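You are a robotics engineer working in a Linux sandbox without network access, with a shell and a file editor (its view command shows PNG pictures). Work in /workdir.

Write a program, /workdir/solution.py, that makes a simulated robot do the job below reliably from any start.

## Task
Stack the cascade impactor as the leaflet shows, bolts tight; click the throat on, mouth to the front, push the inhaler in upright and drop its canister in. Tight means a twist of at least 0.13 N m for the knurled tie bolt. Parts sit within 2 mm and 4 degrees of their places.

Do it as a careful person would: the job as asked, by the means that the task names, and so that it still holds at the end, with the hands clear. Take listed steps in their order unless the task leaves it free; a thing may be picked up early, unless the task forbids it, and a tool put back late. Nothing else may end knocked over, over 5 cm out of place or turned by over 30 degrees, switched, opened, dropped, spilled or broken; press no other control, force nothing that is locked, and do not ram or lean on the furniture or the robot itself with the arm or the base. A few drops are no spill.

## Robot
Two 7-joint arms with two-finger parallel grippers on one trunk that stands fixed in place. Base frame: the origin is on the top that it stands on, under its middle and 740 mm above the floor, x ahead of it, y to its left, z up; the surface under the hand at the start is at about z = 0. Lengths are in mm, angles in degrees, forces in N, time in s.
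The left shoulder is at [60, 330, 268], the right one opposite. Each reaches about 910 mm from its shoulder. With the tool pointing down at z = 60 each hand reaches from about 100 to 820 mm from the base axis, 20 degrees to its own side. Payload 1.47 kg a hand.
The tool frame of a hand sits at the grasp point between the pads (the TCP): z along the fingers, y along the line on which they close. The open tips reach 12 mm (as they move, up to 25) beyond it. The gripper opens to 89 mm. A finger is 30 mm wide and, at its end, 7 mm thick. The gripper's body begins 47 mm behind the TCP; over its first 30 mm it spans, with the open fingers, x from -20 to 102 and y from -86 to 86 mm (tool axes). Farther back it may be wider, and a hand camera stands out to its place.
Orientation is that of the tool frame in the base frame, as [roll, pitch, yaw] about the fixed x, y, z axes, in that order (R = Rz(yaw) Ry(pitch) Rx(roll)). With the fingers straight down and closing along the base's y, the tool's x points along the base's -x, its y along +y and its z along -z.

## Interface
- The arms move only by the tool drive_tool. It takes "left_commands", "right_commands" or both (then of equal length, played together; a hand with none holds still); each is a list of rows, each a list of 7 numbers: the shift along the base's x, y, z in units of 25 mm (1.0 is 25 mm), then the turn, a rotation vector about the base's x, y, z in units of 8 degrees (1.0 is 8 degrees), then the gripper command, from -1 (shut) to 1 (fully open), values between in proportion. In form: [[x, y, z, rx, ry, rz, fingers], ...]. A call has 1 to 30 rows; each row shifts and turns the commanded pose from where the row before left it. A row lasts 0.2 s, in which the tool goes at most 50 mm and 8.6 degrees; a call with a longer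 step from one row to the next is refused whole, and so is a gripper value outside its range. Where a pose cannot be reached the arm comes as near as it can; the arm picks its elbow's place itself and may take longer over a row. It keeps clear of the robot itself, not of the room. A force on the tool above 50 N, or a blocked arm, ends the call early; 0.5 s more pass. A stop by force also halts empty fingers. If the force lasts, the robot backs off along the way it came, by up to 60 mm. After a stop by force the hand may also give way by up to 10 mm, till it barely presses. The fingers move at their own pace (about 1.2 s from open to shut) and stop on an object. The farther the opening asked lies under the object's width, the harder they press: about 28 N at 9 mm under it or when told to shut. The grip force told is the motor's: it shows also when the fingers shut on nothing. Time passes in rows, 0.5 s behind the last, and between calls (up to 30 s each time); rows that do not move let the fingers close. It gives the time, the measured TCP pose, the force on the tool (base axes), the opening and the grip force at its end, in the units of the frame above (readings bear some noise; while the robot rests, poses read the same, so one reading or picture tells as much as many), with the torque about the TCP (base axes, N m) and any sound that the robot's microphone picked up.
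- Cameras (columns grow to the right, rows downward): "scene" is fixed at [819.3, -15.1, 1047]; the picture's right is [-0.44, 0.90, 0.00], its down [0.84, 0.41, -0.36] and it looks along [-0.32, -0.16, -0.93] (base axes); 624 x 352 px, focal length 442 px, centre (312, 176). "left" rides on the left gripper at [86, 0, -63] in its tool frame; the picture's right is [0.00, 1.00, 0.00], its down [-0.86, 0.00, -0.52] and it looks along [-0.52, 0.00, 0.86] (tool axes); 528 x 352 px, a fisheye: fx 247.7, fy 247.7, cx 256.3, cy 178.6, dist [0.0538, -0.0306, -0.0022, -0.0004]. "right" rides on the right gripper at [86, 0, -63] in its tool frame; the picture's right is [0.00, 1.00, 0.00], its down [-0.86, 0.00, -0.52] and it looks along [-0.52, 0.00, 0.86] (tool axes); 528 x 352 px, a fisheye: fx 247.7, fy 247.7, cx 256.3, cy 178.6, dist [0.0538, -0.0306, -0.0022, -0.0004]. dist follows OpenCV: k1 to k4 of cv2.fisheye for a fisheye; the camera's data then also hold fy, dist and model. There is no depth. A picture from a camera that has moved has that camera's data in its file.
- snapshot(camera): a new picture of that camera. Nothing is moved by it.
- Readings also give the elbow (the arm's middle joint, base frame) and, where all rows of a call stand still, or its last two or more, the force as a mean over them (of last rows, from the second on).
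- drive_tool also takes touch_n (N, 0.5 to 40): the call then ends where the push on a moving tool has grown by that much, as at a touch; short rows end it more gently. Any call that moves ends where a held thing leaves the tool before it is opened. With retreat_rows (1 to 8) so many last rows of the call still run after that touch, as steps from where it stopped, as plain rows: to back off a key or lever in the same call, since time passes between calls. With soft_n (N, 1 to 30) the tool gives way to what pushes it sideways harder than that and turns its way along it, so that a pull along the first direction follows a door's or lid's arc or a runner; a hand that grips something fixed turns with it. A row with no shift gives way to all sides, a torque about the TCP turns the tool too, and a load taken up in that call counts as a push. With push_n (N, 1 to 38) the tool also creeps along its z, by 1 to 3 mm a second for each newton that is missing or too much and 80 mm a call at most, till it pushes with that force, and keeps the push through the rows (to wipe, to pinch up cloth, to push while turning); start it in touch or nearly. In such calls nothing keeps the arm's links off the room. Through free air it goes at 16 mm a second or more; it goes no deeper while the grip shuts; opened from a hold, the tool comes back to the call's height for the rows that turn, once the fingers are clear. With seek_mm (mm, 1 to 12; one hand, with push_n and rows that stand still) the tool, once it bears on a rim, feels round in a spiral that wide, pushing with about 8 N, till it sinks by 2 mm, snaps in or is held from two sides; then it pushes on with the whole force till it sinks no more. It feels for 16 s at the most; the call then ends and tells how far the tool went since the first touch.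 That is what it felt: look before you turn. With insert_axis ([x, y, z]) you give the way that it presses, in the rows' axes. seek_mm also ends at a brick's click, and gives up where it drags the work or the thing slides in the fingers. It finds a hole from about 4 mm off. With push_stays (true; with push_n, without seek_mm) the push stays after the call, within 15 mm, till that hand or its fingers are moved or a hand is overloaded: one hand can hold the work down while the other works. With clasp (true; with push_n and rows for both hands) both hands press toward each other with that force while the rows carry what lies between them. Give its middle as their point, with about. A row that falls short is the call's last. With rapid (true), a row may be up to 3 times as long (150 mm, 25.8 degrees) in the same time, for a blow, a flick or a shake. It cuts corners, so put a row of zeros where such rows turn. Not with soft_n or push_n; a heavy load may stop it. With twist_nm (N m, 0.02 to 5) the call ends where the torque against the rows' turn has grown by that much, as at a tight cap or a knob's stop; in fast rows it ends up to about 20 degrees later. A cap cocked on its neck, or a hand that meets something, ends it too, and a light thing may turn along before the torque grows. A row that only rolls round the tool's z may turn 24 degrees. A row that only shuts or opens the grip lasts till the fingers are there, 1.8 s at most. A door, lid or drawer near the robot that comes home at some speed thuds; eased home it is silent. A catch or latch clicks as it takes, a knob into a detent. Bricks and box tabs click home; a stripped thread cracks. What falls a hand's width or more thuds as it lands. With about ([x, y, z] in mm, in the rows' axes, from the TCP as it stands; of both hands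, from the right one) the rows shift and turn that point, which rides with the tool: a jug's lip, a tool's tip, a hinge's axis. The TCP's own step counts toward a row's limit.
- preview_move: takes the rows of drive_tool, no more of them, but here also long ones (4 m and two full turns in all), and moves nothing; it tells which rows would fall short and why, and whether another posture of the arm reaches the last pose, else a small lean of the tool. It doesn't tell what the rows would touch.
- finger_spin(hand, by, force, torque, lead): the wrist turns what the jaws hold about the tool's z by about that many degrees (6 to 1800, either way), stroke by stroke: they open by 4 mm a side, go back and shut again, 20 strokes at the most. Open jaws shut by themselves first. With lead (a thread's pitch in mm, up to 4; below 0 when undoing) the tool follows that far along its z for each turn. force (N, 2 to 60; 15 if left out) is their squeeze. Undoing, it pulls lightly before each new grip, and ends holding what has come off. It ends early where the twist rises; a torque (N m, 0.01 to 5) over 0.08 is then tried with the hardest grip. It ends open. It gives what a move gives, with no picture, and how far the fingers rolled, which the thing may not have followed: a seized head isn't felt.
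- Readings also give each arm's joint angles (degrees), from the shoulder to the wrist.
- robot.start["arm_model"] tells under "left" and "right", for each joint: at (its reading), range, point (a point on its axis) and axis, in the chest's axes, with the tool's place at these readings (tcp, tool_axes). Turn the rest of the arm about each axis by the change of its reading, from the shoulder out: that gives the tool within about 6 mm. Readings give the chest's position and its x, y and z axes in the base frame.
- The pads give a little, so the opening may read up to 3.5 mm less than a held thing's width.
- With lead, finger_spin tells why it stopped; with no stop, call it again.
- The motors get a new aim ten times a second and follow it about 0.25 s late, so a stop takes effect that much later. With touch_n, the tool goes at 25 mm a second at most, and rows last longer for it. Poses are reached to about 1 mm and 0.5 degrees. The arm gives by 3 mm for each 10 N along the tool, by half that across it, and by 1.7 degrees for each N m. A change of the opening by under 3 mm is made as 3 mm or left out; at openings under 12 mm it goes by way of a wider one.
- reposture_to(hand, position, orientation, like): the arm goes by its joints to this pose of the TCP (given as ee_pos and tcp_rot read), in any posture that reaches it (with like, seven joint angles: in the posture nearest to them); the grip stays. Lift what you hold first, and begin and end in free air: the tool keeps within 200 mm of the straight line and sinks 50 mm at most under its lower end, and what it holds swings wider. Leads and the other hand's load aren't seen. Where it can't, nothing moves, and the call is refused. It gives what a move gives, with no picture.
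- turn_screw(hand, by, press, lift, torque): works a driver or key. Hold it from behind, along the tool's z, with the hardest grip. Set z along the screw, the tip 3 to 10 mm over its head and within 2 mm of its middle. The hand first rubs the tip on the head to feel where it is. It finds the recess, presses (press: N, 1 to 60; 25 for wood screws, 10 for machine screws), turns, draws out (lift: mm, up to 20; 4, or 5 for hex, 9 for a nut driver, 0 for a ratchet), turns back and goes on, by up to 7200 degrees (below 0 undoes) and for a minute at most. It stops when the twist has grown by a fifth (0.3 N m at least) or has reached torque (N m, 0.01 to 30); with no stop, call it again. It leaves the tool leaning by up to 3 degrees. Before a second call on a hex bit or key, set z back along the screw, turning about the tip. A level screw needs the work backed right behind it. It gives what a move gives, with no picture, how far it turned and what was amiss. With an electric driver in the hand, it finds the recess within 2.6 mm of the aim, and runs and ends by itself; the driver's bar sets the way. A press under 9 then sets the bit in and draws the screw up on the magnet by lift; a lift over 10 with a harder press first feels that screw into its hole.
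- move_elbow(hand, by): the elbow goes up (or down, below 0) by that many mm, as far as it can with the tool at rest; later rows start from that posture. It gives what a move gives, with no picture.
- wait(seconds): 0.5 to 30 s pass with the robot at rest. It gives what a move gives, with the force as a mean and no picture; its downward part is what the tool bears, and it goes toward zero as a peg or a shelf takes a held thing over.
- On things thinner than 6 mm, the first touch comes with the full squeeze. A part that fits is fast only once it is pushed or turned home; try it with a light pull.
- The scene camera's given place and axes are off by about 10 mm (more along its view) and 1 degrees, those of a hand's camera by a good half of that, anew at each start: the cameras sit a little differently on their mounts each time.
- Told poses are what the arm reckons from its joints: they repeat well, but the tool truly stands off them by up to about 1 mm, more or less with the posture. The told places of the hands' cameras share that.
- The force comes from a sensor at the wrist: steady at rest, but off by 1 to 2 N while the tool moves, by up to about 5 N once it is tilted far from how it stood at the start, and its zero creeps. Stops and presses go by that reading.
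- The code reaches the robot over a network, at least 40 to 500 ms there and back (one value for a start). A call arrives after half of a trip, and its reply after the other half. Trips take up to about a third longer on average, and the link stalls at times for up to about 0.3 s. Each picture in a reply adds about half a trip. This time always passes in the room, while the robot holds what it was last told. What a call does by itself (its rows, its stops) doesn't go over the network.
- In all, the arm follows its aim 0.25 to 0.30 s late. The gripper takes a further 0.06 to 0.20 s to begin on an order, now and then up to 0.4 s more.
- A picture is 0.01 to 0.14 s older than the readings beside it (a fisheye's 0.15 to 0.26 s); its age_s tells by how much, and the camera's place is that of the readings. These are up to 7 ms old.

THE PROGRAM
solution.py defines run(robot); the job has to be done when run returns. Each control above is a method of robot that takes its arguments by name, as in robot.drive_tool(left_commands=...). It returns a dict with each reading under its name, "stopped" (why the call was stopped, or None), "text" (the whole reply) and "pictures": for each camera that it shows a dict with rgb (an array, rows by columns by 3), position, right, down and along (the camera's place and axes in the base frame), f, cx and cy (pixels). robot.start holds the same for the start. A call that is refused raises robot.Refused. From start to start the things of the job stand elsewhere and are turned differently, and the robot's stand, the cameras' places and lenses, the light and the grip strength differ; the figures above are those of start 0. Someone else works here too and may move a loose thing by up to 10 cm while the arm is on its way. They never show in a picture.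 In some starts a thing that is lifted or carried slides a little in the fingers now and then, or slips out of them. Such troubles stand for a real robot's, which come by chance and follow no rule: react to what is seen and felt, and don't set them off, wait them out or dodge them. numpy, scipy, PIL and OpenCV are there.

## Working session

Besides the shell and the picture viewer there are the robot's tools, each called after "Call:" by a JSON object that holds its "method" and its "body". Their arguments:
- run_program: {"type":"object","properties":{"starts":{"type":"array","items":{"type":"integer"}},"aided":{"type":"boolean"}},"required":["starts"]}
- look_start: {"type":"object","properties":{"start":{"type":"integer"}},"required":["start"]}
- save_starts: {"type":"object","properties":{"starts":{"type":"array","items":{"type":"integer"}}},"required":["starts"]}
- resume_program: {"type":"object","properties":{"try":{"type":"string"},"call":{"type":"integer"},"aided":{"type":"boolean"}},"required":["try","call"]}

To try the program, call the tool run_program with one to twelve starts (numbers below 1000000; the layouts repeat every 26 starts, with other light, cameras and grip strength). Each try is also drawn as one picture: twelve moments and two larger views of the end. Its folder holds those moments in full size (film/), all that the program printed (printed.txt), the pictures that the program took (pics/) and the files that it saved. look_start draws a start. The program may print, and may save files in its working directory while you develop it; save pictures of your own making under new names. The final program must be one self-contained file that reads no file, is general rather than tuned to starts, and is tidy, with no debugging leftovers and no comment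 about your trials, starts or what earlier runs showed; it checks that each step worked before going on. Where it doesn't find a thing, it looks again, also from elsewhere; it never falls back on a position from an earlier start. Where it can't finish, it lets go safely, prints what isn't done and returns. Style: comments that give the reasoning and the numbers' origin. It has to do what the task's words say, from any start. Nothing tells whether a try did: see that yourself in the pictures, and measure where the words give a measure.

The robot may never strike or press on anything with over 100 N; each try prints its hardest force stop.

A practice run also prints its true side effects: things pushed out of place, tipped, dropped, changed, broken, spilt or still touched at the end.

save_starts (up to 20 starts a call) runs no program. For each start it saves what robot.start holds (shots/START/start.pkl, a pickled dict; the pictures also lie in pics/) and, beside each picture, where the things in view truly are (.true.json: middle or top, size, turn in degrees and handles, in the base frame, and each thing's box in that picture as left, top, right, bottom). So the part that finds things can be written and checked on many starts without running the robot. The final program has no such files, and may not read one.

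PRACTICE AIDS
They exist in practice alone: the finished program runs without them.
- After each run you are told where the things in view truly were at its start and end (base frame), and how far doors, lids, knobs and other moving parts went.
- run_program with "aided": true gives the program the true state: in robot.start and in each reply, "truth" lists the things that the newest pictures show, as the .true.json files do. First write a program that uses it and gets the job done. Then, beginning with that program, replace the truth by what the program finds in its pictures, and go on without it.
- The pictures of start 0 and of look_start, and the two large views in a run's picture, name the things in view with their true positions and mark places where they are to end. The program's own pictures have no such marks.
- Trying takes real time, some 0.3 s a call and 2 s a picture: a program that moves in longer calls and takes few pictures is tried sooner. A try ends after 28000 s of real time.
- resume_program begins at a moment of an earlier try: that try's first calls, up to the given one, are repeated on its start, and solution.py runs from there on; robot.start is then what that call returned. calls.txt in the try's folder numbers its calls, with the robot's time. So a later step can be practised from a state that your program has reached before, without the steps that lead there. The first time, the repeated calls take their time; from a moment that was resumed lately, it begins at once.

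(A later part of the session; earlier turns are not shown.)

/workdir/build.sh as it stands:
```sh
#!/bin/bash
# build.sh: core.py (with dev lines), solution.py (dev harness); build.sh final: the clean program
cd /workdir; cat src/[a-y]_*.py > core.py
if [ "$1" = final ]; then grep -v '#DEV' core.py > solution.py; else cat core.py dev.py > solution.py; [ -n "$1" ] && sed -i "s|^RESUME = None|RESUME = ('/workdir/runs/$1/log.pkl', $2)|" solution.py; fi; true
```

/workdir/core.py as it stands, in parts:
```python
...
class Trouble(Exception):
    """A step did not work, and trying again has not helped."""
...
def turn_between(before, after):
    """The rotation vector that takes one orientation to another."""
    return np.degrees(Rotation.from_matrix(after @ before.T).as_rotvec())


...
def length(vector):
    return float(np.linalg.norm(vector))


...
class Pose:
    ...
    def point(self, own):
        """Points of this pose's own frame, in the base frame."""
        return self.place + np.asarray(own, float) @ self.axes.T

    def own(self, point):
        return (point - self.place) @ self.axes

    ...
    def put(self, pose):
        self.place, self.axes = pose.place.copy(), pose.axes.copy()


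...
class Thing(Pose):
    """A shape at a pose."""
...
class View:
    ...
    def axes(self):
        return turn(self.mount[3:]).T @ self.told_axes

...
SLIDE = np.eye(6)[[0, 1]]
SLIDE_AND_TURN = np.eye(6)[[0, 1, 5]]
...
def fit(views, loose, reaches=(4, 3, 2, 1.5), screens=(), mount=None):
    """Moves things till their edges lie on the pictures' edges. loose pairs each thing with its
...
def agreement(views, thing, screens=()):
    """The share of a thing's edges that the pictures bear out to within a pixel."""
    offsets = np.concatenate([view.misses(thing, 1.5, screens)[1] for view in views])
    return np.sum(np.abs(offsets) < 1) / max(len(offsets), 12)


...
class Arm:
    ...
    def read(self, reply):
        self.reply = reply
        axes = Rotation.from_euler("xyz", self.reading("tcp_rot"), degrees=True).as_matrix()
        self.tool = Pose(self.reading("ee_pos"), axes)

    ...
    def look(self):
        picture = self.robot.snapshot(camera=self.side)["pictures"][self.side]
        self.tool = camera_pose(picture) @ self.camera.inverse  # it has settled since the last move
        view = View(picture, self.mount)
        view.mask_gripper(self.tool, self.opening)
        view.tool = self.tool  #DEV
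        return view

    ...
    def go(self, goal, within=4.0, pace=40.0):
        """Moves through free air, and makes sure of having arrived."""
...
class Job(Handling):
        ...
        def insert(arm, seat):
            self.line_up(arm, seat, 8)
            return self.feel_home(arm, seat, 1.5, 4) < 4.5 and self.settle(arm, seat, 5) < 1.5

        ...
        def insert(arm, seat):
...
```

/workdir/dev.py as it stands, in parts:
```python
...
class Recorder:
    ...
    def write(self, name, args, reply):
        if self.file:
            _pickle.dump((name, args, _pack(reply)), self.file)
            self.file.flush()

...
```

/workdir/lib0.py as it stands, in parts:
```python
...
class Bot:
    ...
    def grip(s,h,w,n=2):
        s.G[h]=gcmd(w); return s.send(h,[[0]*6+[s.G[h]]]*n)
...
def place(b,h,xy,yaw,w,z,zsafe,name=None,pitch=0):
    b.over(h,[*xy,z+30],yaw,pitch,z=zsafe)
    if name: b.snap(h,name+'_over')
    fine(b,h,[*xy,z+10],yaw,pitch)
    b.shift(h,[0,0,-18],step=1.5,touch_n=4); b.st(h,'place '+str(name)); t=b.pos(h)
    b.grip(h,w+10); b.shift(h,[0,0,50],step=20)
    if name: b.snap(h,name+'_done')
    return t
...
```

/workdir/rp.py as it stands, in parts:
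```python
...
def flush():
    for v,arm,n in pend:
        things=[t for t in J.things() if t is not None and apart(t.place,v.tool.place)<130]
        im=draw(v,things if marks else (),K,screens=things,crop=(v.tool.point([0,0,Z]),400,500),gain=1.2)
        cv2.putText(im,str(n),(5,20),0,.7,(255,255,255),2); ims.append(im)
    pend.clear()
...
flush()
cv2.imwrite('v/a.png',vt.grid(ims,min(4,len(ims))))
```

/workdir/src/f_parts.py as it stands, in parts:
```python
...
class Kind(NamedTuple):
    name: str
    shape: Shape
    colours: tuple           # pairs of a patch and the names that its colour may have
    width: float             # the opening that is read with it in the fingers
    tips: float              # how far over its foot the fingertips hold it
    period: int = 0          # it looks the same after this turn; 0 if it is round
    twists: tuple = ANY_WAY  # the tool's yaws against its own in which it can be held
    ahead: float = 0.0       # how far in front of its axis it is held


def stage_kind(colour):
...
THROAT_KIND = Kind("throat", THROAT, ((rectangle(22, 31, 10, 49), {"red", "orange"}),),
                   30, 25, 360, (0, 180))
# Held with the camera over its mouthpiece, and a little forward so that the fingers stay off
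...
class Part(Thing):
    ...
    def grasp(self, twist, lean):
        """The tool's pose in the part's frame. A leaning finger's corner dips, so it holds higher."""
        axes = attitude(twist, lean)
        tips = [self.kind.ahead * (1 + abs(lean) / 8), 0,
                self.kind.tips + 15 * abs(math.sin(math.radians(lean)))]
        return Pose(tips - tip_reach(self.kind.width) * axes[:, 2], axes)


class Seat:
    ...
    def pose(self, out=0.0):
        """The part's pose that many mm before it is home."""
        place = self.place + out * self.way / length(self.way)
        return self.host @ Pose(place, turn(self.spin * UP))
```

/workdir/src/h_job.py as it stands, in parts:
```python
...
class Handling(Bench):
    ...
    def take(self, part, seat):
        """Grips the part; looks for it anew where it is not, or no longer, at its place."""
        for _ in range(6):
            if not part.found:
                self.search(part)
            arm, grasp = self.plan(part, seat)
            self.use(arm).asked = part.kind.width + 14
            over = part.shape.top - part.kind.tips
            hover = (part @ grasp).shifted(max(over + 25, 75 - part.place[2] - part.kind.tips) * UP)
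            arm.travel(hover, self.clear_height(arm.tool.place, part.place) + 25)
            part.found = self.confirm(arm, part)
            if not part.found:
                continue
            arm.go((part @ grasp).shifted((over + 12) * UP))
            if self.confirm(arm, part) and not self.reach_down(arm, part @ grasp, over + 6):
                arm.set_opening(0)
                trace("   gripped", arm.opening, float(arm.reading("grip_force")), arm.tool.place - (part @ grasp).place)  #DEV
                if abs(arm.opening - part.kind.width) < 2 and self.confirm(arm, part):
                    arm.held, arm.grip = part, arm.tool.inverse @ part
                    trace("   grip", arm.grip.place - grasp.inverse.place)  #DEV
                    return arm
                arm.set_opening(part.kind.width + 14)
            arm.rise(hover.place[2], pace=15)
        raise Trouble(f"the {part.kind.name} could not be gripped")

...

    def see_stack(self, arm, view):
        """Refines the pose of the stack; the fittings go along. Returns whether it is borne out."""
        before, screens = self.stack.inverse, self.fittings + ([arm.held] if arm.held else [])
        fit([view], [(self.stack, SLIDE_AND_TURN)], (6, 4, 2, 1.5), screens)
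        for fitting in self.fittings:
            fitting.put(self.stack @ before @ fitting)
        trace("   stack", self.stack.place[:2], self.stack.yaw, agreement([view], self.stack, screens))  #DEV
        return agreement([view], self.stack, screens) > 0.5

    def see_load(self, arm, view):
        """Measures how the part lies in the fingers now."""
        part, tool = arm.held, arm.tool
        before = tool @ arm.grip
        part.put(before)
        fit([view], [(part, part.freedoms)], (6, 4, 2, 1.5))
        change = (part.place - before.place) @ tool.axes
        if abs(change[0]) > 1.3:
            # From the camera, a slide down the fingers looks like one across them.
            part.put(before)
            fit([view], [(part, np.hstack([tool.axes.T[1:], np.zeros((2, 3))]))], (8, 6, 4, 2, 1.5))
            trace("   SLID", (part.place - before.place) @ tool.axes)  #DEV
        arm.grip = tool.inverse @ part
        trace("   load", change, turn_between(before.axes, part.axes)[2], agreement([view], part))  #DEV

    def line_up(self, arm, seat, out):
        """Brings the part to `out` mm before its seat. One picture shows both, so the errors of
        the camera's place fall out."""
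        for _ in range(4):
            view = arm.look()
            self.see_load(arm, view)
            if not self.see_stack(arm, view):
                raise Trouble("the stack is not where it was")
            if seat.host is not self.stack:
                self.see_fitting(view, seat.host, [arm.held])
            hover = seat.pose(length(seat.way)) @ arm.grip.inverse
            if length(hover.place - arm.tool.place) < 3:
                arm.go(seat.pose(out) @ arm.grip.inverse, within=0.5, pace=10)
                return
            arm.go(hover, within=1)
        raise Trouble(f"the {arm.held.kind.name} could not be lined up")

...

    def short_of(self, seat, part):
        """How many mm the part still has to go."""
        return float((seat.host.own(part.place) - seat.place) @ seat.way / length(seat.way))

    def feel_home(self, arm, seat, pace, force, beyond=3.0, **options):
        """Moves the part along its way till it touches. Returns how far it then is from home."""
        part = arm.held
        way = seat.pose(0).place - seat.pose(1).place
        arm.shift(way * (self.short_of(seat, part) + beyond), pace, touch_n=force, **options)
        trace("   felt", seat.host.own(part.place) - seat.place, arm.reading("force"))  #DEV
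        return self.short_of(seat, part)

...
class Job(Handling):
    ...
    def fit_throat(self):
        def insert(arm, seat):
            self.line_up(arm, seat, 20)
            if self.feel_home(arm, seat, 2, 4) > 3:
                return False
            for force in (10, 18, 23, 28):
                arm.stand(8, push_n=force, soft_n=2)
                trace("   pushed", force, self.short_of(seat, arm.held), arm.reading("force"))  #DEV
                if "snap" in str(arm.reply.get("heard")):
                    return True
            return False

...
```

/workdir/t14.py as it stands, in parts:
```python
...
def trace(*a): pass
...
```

```bash
cd /workdir; cut -c1-230 runs/025_start0/trace.txt | sed -n '/STEP tighten/,$p'
```

```text
[358 546] STEP tighten the bolts
[362 574]    stack [ 539.61 -100.04] -15.19 0.88
[364 582]    elbow right [-15.  28.  54.  96. -24.  69. -30.] [  4.  21.  29.  97. -11.  66. -38.] None
[365 582]    stack [ 539.51 -100.16] -15.44 0.86
[365 582]    head [ 0.64 42.96 48.74] [-0.52  0.11 -0.35] 0.87 45.45
[368 589]    stroke 1980.00 -134.97 -0.02 [-1.1 -0.3  0.1] [-0.36 -1.38  0.6 ]
[371 598]    stroke 1799.54 -135.15 -0.01 [0.  1.6 0.3] [ 0.14 -0.28 -0.5 ]
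[374 608]    stroke 1529.22 -135.34 0.02 [-0.2  0.9  0.1] [-0.06 -0.48 -1.  ]
[377 617]    stroke 1258.99 -135.25 0.02 [ 0.2  0.9 -0.1] [-0.06 -0.38 -0.9 ]
[380 627]    stroke 988.58 -135.03 -0.03 [-0.8  0.5  0.2] [-0.06 -0.58 -0.3 ]
[383 636]    stroke 718.27 -135.04 0.02 [-0.5  0.3 -0.3] [ 0.14 -0.38 -0.1 ]
[386 645]    stroke 448.29 -135.11 0.02 [-0.7  1.1  0.1] [-0.46 -1.08  0.  ]
[389 654]    stroke 178.25 -43.19 -0.01 [-0.7 -0.1  0.1] [ 0.14 -0.88  0.4 ]
[393 660]    stack [540.35 -99.9 ] -15.30 0.89
[395 666]    stack [ 539.86 -100.27] -16.53 0.87
[395 666]    head [  1.44 -43.86  48.87] [ 0.6  -0.28 -0.14] 0.82 52.76
[400 674]    stroke 1980.00 -135.44 0.01 [2.5 2.9 0.1] [ 0.44  0.72 -0.4 ]
[403 684]    stroke 1792.12 -134.86 0.02 [0.3 0.2 0.4] [ 0.24 -0.08 -0.4 ]
[406 694]    stroke 1522.03 -135.51 -0.01 [0.2 0.8 0.2] [-0.06  0.22 -0.8 ]
[409 703]    stroke 1251.82 -135.46 -0.02 [-0.3  0.6  0. ] [ 0.24 -0.08 -0.4 ]
[412 713]    stroke 981.59 -135.18 -0.02 [0.  0.5 0.1] [ 0.14  0.02 -0.4 ]
[415 723]    stroke 711.43 -135.27 0.01 [ 0.6 -0.2  0. ] [ 0.04 -0.08 -0.9 ]
[418 732]    stroke 441.01 -135.20 0.02 [ 0.4  0.8 -0.1] [ 0.24  0.22 -0.9 ]
[421 740]    stroke 171.00 -35.70 -0.01 [-0.5  0.4  0.3] [ 0.44  0.32 -0.8 ]
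[425 746]    stack [ 539.26 -100.15] -15.14 0.86
[427 752]    stack [ 539.2  -100.68] -15.54 0.89
[427 752]    head [ 0.38 43.14 43.24] [-0.2   0.24  0.24] 0.95 44.68
[453 802]    twists [ 0.01 -0.02 -0.02 -0.01 -0.02  0.01  0.03  0.    0.03  0.04  0.03  0.01  0.    0.01  0.02  0.05  0.04  0.06] [ 0.   0.7 -2.9] 27.80
[463 824]    twists [0.06 0.06 0.07 0.06 0.09 0.09] [2.5 2.2 0.1] 27.30
[467 831]    stack [539.91 -99.61] -15.24 0.93
[469 837]    stack [539.72 -99.84] -16.16 0.84
[469 837]    head [  1.09 -43.81  43.51] [-0.32  0.15  0.51] 0.94 52.74
[491 879]    twists [0.02 0.01 0.02 0.04 0.03 0.05 0.04 0.05 0.05 0.07 0.07 0.07 0.08 0.08] [-0.1  0.5 -3.3] 28.00
[495 884]    stack [ 539.21 -100.23] -14.28 0.83
[497 891]    stack [ 539.26 -100.04] -15.91 0.88
[497 891]    head [ 0.19 42.67 42.03] [-0.32 -0.4  -0.97] 0.90 44.95
[517 927]    twists [0.15 0.19 0.26 0.19 0.16 0.22 0.08 0.16 0.21 0.15 0.22 0.21] [-1.3 -0.8  0.5] 27.90
[521 933]    stack [539.85 -99.64] -15.46 0.87
[523 939]    stack [539.61 -99.92] -16.20 0.84
[523 939]    head [  1.37 -43.87  43.16] [ 0.25 -0.14  0.16] 0.87 52.26
[533 956]    twists [0.35 0.22] [-0.7  0.2  0.5] 27.70
[537 965]    stack [ 539.28 -100.17] -14.64 0.82
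[539 971]    stack [539.15 -99.98] -15.47 0.88
[539 971]    head [ 0.65 43.   42.48] [ 0.54  0.2  -0.52] 0.95 44.93
[549 987]    twists [0.22 0.23] [-0.9 -2.6  0.8] 28.00
[553 997]    stack [539.87 -99.86] -15.35 0.89
[555 1002]    stack [539.46 -99.61] -16.32 0.87
[555 1002]    head [  1.4  -44.22  42.81] [-0.07 -0.34 -0.19] 0.95 52.74
[566 1022]    twists [0.28 0.19 0.25 0.23] [-1.2  0.9  0.4] 28.40
[568 1025] STEP click the throat on
[568 1025] plan throat left [  0. 180.   0.   0.] 0 179.64
[572 1033]    confirm [ 0.2  -0.14  0.  ] 5.02 0.76
[574 1034]    confirm [ 0.01 -0.07  0.  ] 4.88 0.82
[579 1042]    gripped 30.00 28.00 [-0.47  0.18 -0.42]
[580 1042]    confirm [0.31 0.78 0.  ] 4.21 0.74
[580 1042]    grip [ 1.31  0.   -0.38]
[584 1048]    load [ 0.3   0.31 -0.  ] -0.91 0.46
[584 1048]    stack [539.14 -99.35] -14.73 0.77
[584 1048]    fitting cone [ -0.24  -0.35 128.24] [ 0.    0.   -0.15] 0.89
[588 1054]    stop stopped in row 8 (left hand): touch None 30.00
[588 1054]    felt [ 0.13 -0.01  8.92] [ 0.8 -1.  -0.3]
[590 1055]    load [-0.03 -0.47  0.  ] -0.72 0.49
[590 1055]    stack [539.51 -99.68] -14.81 0.76
[590 1055]    fitting cone [ -0.17  -0.23 128.24] [ 0.    0.   -0.04] 0.87
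[593 1062]    stop stopped in row 12 (left hand): touch None 30.00
[593 1062]    felt [-0.02  0.09  1.01] [0.1 0.5 0.5]
[594 1064]    pushed 10 0.82 [-1.   2.3 10.1]
[595 1066]    pushed 18 0.63 [-1.3  1.6 16.8]
[596 1069]    stop None snap 30.00
[596 1069]    pushed 23 -0.47 [-1.2  2.  22.5]
[599 1073]    stack [539.   -99.61] -14.43 0.78
[599 1073]    fitting throat [  0.02  -0.29 147.07] [-0.34 -0.59  2.41] 0.64
[599 1073] STEP push the inhaler in
[599 1073] plan inhaler left [-12.     0.     7.25   3.77] 0 213.37
[603 1082]    confirm [-0.62  0.63  0.  ] 5.59 0.80
[605 1083]    confirm [-0.14 -1.    0.  ] 5.46 0.83
[608 1090]    gripped 28.30 27.60 [-0.46 -0.09 -1.34]
[609 1090]    confirm [0.9  0.26 0.  ] 5.23 0.60
[609 1090]    grip [-1.19  0.3  -1.23]
[612 1096]    elbow left [  27.   46.   27.   54.  -27.   74. -142.] [  36.   44.    9.   55.  -13.   71. -147.] None
[614 1097]    SLID [-0.   -0.05 -0.01]
[614 1097]    load [ 1.53  0.76 -0.35] 0.00 0.59
[614 1097]    stack [538.34 -99.44] -14.97 0.17
```

View /workdir/runs/025_start0/film.png

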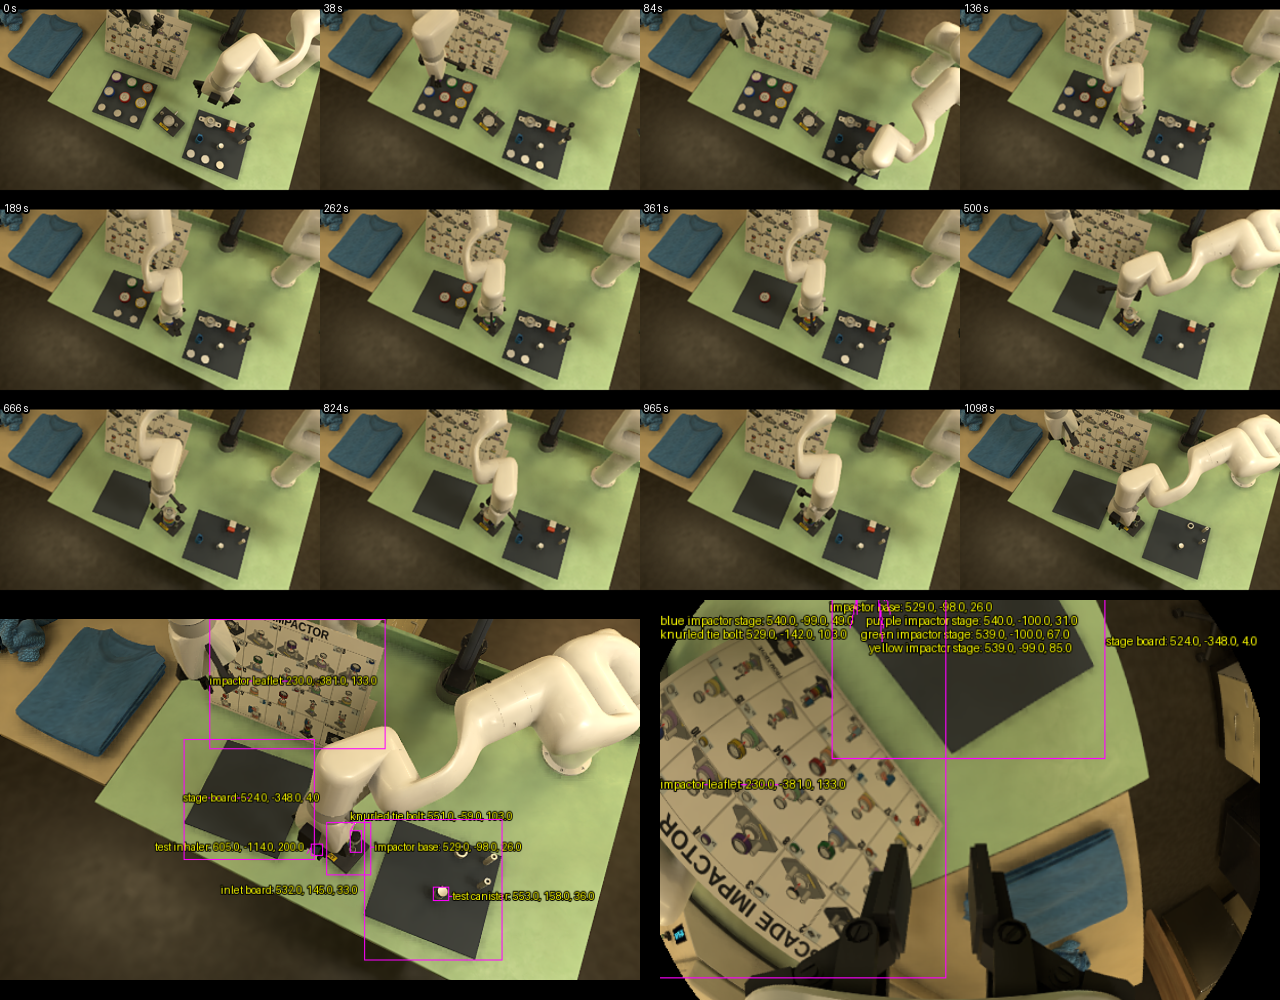

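```bash
cd /workdir; python3 rp.py 025_start0 584,599,609,614 2.5 35
```

```text
(no output)
```

View /workdir/v/a.png

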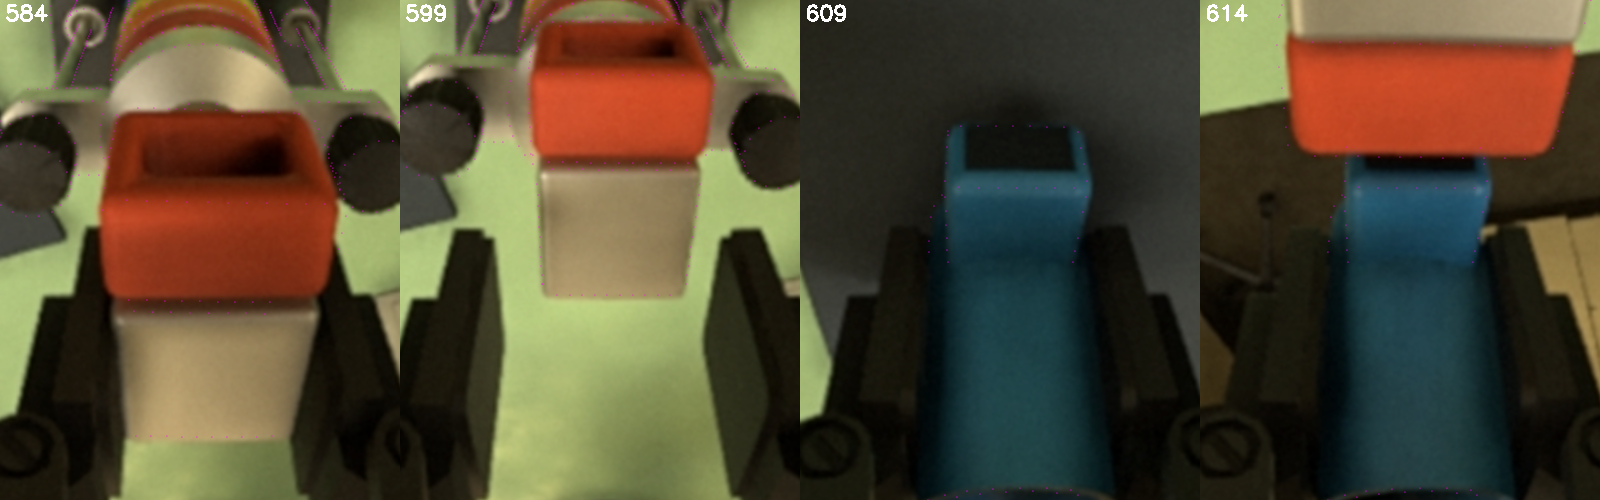

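```bash
cd /workdir; cat > fv.py <<'E'
# whole pictures of a run with the model drawn in: fv.py RUN n1,n2 k
import sys,re
s=open('rp.py').read().replace(",crop=(v.tool.point([0,0,Z]),400,500)","").replace("min(4,len(ims))","min(2,len(ims))")
sys.argv.insert(4,'0'); exec(s)
E
python3 fv.py 025_start0 599,614 1.8
```

```text
(no output)
```

View /workdir/v/a.png

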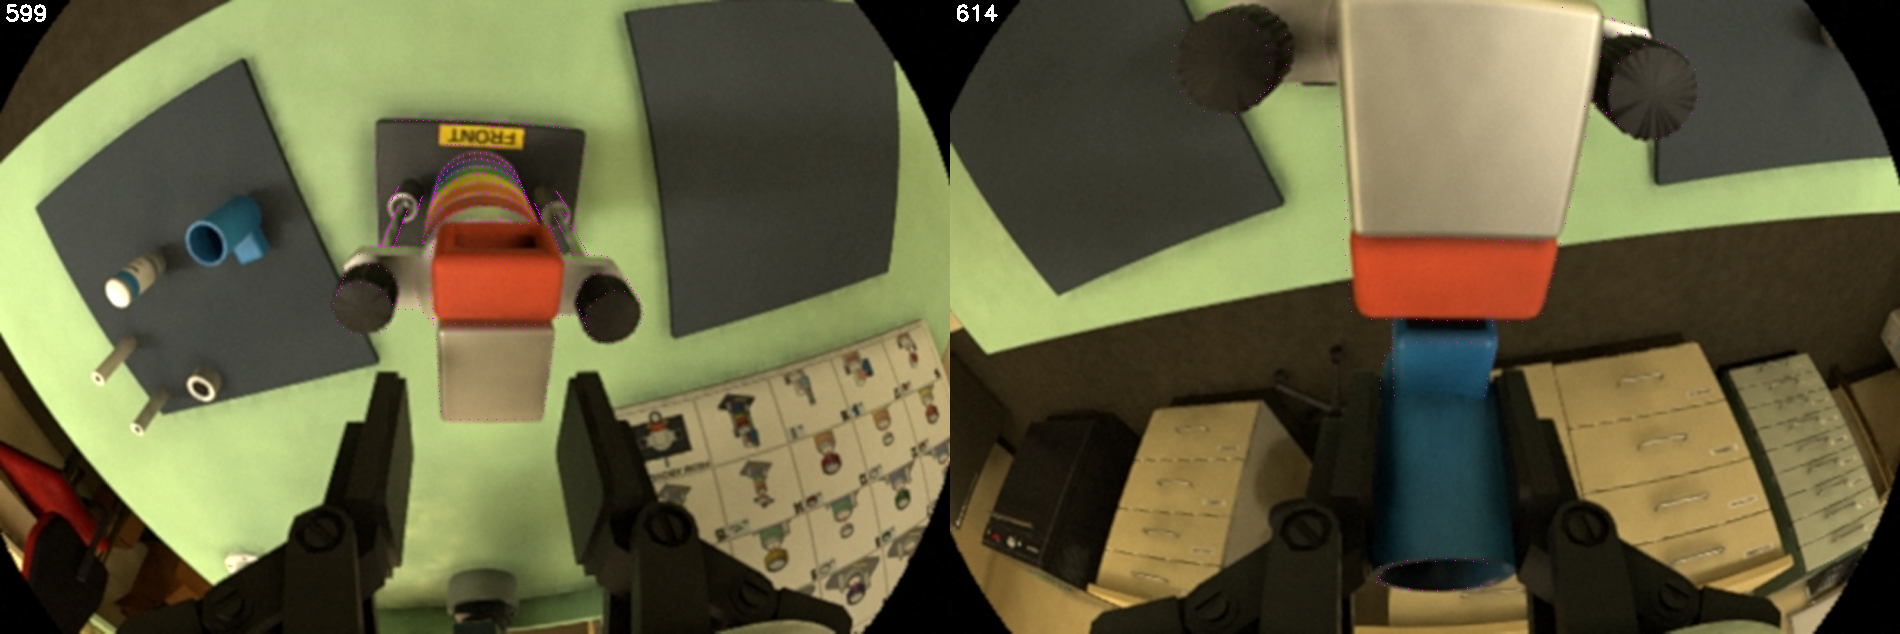

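```bash
cd /workdir; python3 - <<'E'
p='src/h_job.py'; s=open(p).read()
a=s.index("    def see_stack(self, arm, view):"); b=s.index("    def short_of(self, seat, part):")
s=s[:a]+'''    def see_stack(self, arm, view):
        """Refines the pose of the stack, where the picture bears it out; the fittings go along."""
        stack = Thing(self.stack.shape, self.stack.place, self.stack.yaw)
        screens = self.fittings + ([arm.held] if arm.held else [])
        fit([view], [(stack, SLIDE_AND_TURN)], (6, 4, 2, 1.5), screens)
        trace("   stack", stack.place[:2], stack.yaw, agreement([view], stack, screens))  #DEV
        if agreement([view], stack, screens) < 0.5:
            return False
        for fitting in self.fittings:
            fitting.put(stack @ self.stack.inverse @ fitting)
        self.stack.put(stack)
        return True

    def see_load(self, arm, view):
        """Measures how the part lies in the fingers now."""
        part, tool = arm.held, arm.tool
        before = tool @ arm.grip
        part.put(before)
        freedoms = SLIDE if part.kind.flat else part.freedoms
        fit([view], [(part, freedoms)], (6, 4, 2, 1.5), self.fittings)
        change = (part.place - before.place) @ tool.axes
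        arm.grip = tool.inverse @ part
        trace("   load", change, turn_between(before.axes, part.axes)[2], agreement([view], part, self.fittings))  #DEV

    def line_up(self, arm, seat, out):
        """Brings the part to `out` mm before its seat. One picture shows both, so the errors of
        the camera's place fall out."""
        for _ in range(4):
            view = arm.look()
            self.see_load(arm, view)
            seen = seat.host not in (self.throat, self.inhaler) and self.see_stack(arm, view)
            if seat.host is not self.stack:
                seen = self.see_fitting(view, seat.host, [arm.held])
            if not seen:
                raise Trouble("the stack is not where it was")
            hover = seat.pose(length(seat.way)) @ arm.grip.inverse
            if length(hover.place - arm.tool.place) < 3:
                arm.go(seat.pose(out) @ arm.grip.inverse, within=0.5, pace=10)
                return
            arm.go(hover, within=1)
        raise Trouble(f"the {arm.held.kind.name} could not be lined up")

    def see_fitting(self, view, part, screens=()):
        freedoms = part.freedoms
        if part is self.inhaler:  # it sags in the throat, and its yaw is hidden
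            freedoms = np.vstack([SLIDE, [0, 0, 0, *part.axes[:, 1]]])
        screens = [*screens, *(thing for thing in (self.stack, *self.fittings) if thing is not part)]
        fit([view], [(part, freedoms)], (4, 3, 2, 1.5), screens)
        trace("   fitting", part.kind.name, self.stack.own(part.place), turn_between(self.stack.axes, part.axes) @ self.stack.axes, agreement([view], part, screens))  #DEV
        return agreement([view], part, screens) > 0.5

'''+s[b:]
s=s.replace('''                    arm.held, arm.grip = part, arm.tool.inverse @ part
''','''                    if part.kind.flat:
                        part.axes = (arm.tool @ grasp.inverse).axes
                    arm.held, arm.grip = part, arm.tool.inverse @ part
''')
s=s.replace("if self.feel_home(arm, seat, 2, 4) > 3:","if self.feel_home(arm, seat, 2, 4, soft_n=1) > 3:")
open(p,'w').write(s)
p='src/f_parts.py'; s=open(p).read()
s=s.replace('''    ahead: float = 0.0       # how far in front of its axis it is held
''','''    ahead: float = 0.0       # how far in front of its axis it is held
    flat: bool = False       # it is held by flat sides, which the fingers square up
''').replace("30, 25, 360, (0, 180))","30, 25, 360, (0, 180), flat=True)")
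open(p,'w').write(s)
E
./build.sh 025_start0 568; sed -n 566,570p runs/025_start0/calls.txt
```

```text
566 1021.8 s drive_tool
567 1023.2 s drive_tool
568 1024.7 s drive_tool
569 1026.2 s drive_tool
570 1029.4 s drive_tool
```

Call:
{"method": "resume_program", "body": {"try": "025_start0", "call": 568}}

```text
start 0: the program ran to its end; ended at 1134 s after 57 calls; force stops 0; side effects: wj inhaler is still touched; picture: runs/026_start0/film.png
truly, at the start (base frame, mm): impactor base middle [529.0, -98.0, 26.0], turned 75.0 degrees; black filter cassette middle [624.0, 190.0, 14.0], turned 95.0 degrees; purple impactor stage middle [448.0, -441.0, 19.0], turned 95.0 degrees; collection cup middle [629.0, 122.0, 14.0], turned 95.0 degrees; blue impactor stage middle [535.0, -433.0, 19.0], turned 95.0 degrees; collection cup middle [635.0, 55.0, 14.0], turned 95.0 degrees; green impactor stage middle [440.0, -355.0, 19.0], turned 95.0 degrees; collection cup middle [606.0, -256.0, 14.0], turned 95.0 degrees; yellow impactor stage middle [520.0, -262.0, 19.0], turned 95.0 degrees; collection cup middle [614.0, -340.0, 14.0], turned 95.0 degrees; orange impactor stage middle [433.0, -270.0, 19.0], turned 95.0 degrees; collection cup middle [621.0, -425.0, 14.0], turned 95.0 degrees; red impactor stage middle [527.0, -348.0, 19.0], turned 95.0 degrees; inlet cone middle [459.0, 77.0, 26.0], turned 95.0 degrees; test inhaler middle [557.0, 61.0, 36.0], turned 95.0 degrees; test canister middle [553.0, 158.0, 36.0], turned 95.0 degrees
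truly, at the end (base frame, mm): impactor base middle [529.0, -98.0, 26.0], turned 75.0 degrees; purple impactor stage middle [540.0, -100.0, 31.0], turned 154.0 degrees; blue impactor stage middle [540.0, -99.0, 49.0], turned 154.0 degrees; green impactor stage middle [539.0, -100.0, 67.0], turned 123.0 degrees; yellow impactor stage middle [539.0, -99.0, 85.0], turned 108.0 degrees; inlet cone middle [539.0, -100.0, 145.0], turned 75.0 degrees; test inhaler middle [604.0, -121.0, 200.0], turned 72.0 degrees; test canister middle [553.0, 158.0, 36.0], turned 95.0 degrees; knurled tie bolt middle [551.0, -59.0, 103.0], turned -67.0 degrees; knurled tie bolt middle [529.0, -142.0, 103.0], turned 1.0 degrees; throat middle [549.0, -103.0, 176.0], turned 74.0 degrees; stage board middle [524.0, -348.0, 4.0], turned 95.0 degrees; impactor leaflet middle [230.0, -381.0, 133.0], turned 92.0 degrees; inlet board middle [532.0, 145.0, 33.0], turned 95.0 degrees
Stopped: the stack is not where it was.
Not done: push the inhaler in; drop the canister in
calls 625 clock 1133.8 real 188 cpu 27
```

```bash
cd /workdir; cut -c1-230 runs/026_start0/trace.txt | sed -n '/STEP click/,$p'; python3 fv.py 026_start0 610,625 1.8
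```

```text
[568 1025] STEP click the throat on
[568 1025] plan throat left [  0. 180.   0.   0.] 0 179.64
[572 1056]    confirm [0.34 0.12 0.  ] 5.04 0.79
[574 1058]    confirm [-0.16 -0.31  0.  ] 5.00 0.83
[577 1064]    gripped 30.00 27.90 [-0.53 -0.15  0.48]
[578 1064]    confirm [ 0.43 -0.78  0.  ] 6.57 0.72
[578 1064]    grip [1.39 1.47 0.27]
[582 1070]    load [ 1.15 -0.21 -0.  ] 0.00 0.55
[582 1070]    stack [539.55 -99.42] -14.59 0.78
[582 1070]    fitting cone [ -0.26  -0.47 128.24] [ 0.    0.   -0.49] 0.85
[586 1076]    stop stopped in row 9 (left hand): touch None 30.00
[586 1076]    felt [ 1.02 -0.78  8.78] [ 0.4 -0.1 -0.6]
[588 1078]    load [-0.45 -0.05  0.  ] 0.00 0.43
[588 1078]    stack [538.97 -99.39] -14.49 0.76
[588 1078]    fitting cone [ -0.2   -0.31 128.24] [ 0.    0.   -0.26] 0.85
[592 1084]    stop stopped in row 8 (left hand): touch None 30.00
[592 1084]    felt [ 0.51 -0.22  9.47] [ 0.4 -0.4 -0.1]
[594 1085]    load [ 0.12  0.04 -0.  ] 0.00 0.41
[594 1085]    stack [539.19 -99.67] -14.55 0.78
[594 1085]    fitting cone [ -0.21  -0.26 128.24] [ 0.    0.   -0.34] 0.83
[598 1091]    stop stopped in row 8 (left hand): touch None 30.00
[598 1091]    felt [ 0.26 -0.94  8.96] [ 0.3  0.1 -0.2]
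[600 1092]    load [-0.52 -0.1   0.  ] 0.00 0.55
[600 1092]    stack [539.49 -99.57] -14.57 0.80
[600 1092]    fitting cone [ -0.22  -0.4  128.24] [ 0.    0.   -0.61] 0.85
[604 1100]    stop stopped in row 12 (left hand): touch None 30.00
[604 1100]    felt [ 0.68 -0.61  1.17] [0.2 0.  0.7]
[605 1102]    pushed 10 0.99 [-2.   1.6  9.3]
[606 1104]    stop None snap 30.00
[606 1104]    pushed 18 -0.09 [-0.5  0.5 16.1]
[609 1108]    stack [538.83 -99.36] -14.70 0.79
[609 1108]    fitting throat [  1.49  -0.55 147.45] [-0.51 -0.8  -1.14] 0.65
[609 1108] STEP push the inhaler in
[609 1108] plan inhaler left [-12.     0.     7.25   4.13] 0 213.75
[613 1117]    confirm [-0.56  0.1   0.  ] 5.50 0.84
[615 1119]    confirm [-0.32 -0.41  0.  ] 4.82 0.78
[619 1126]    gripped 28.30 27.80 [0.36 0.08 0.26]
[620 1126]    confirm [1.12 0.94 0.  ] 6.22 0.70
[620 1126]    grip [-0.71  0.94  0.28]
[623 1132]    elbow left [  26.   46.   29.   54.  -27.   73. -147.] [  34.   44.   12.   54.  -14.   71. -152.] None
[625 1134]    load [ 1.16  0.31 -0.26] 0.79 0.64
[625 1134]    fitting throat [  1.79  -0.45 147.45] [-0.51 -0.79 -1.44] 0.49
```

```bash
cd /workdir; sed -i 's/400,500/ZW,ZH/' rp.py; sed -i 's/^marks=/import os; ZW=int(os.environ.get("W",400)); ZH=int(os.environ.get("H",500))\nmarks=/' rp.py; sed -i 's/400,500/ZW,ZH/' fv.py; W=480 H=760 python3 rp.py 026_start0 574,582,609,625 4 32
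```

```text
(no output)
```

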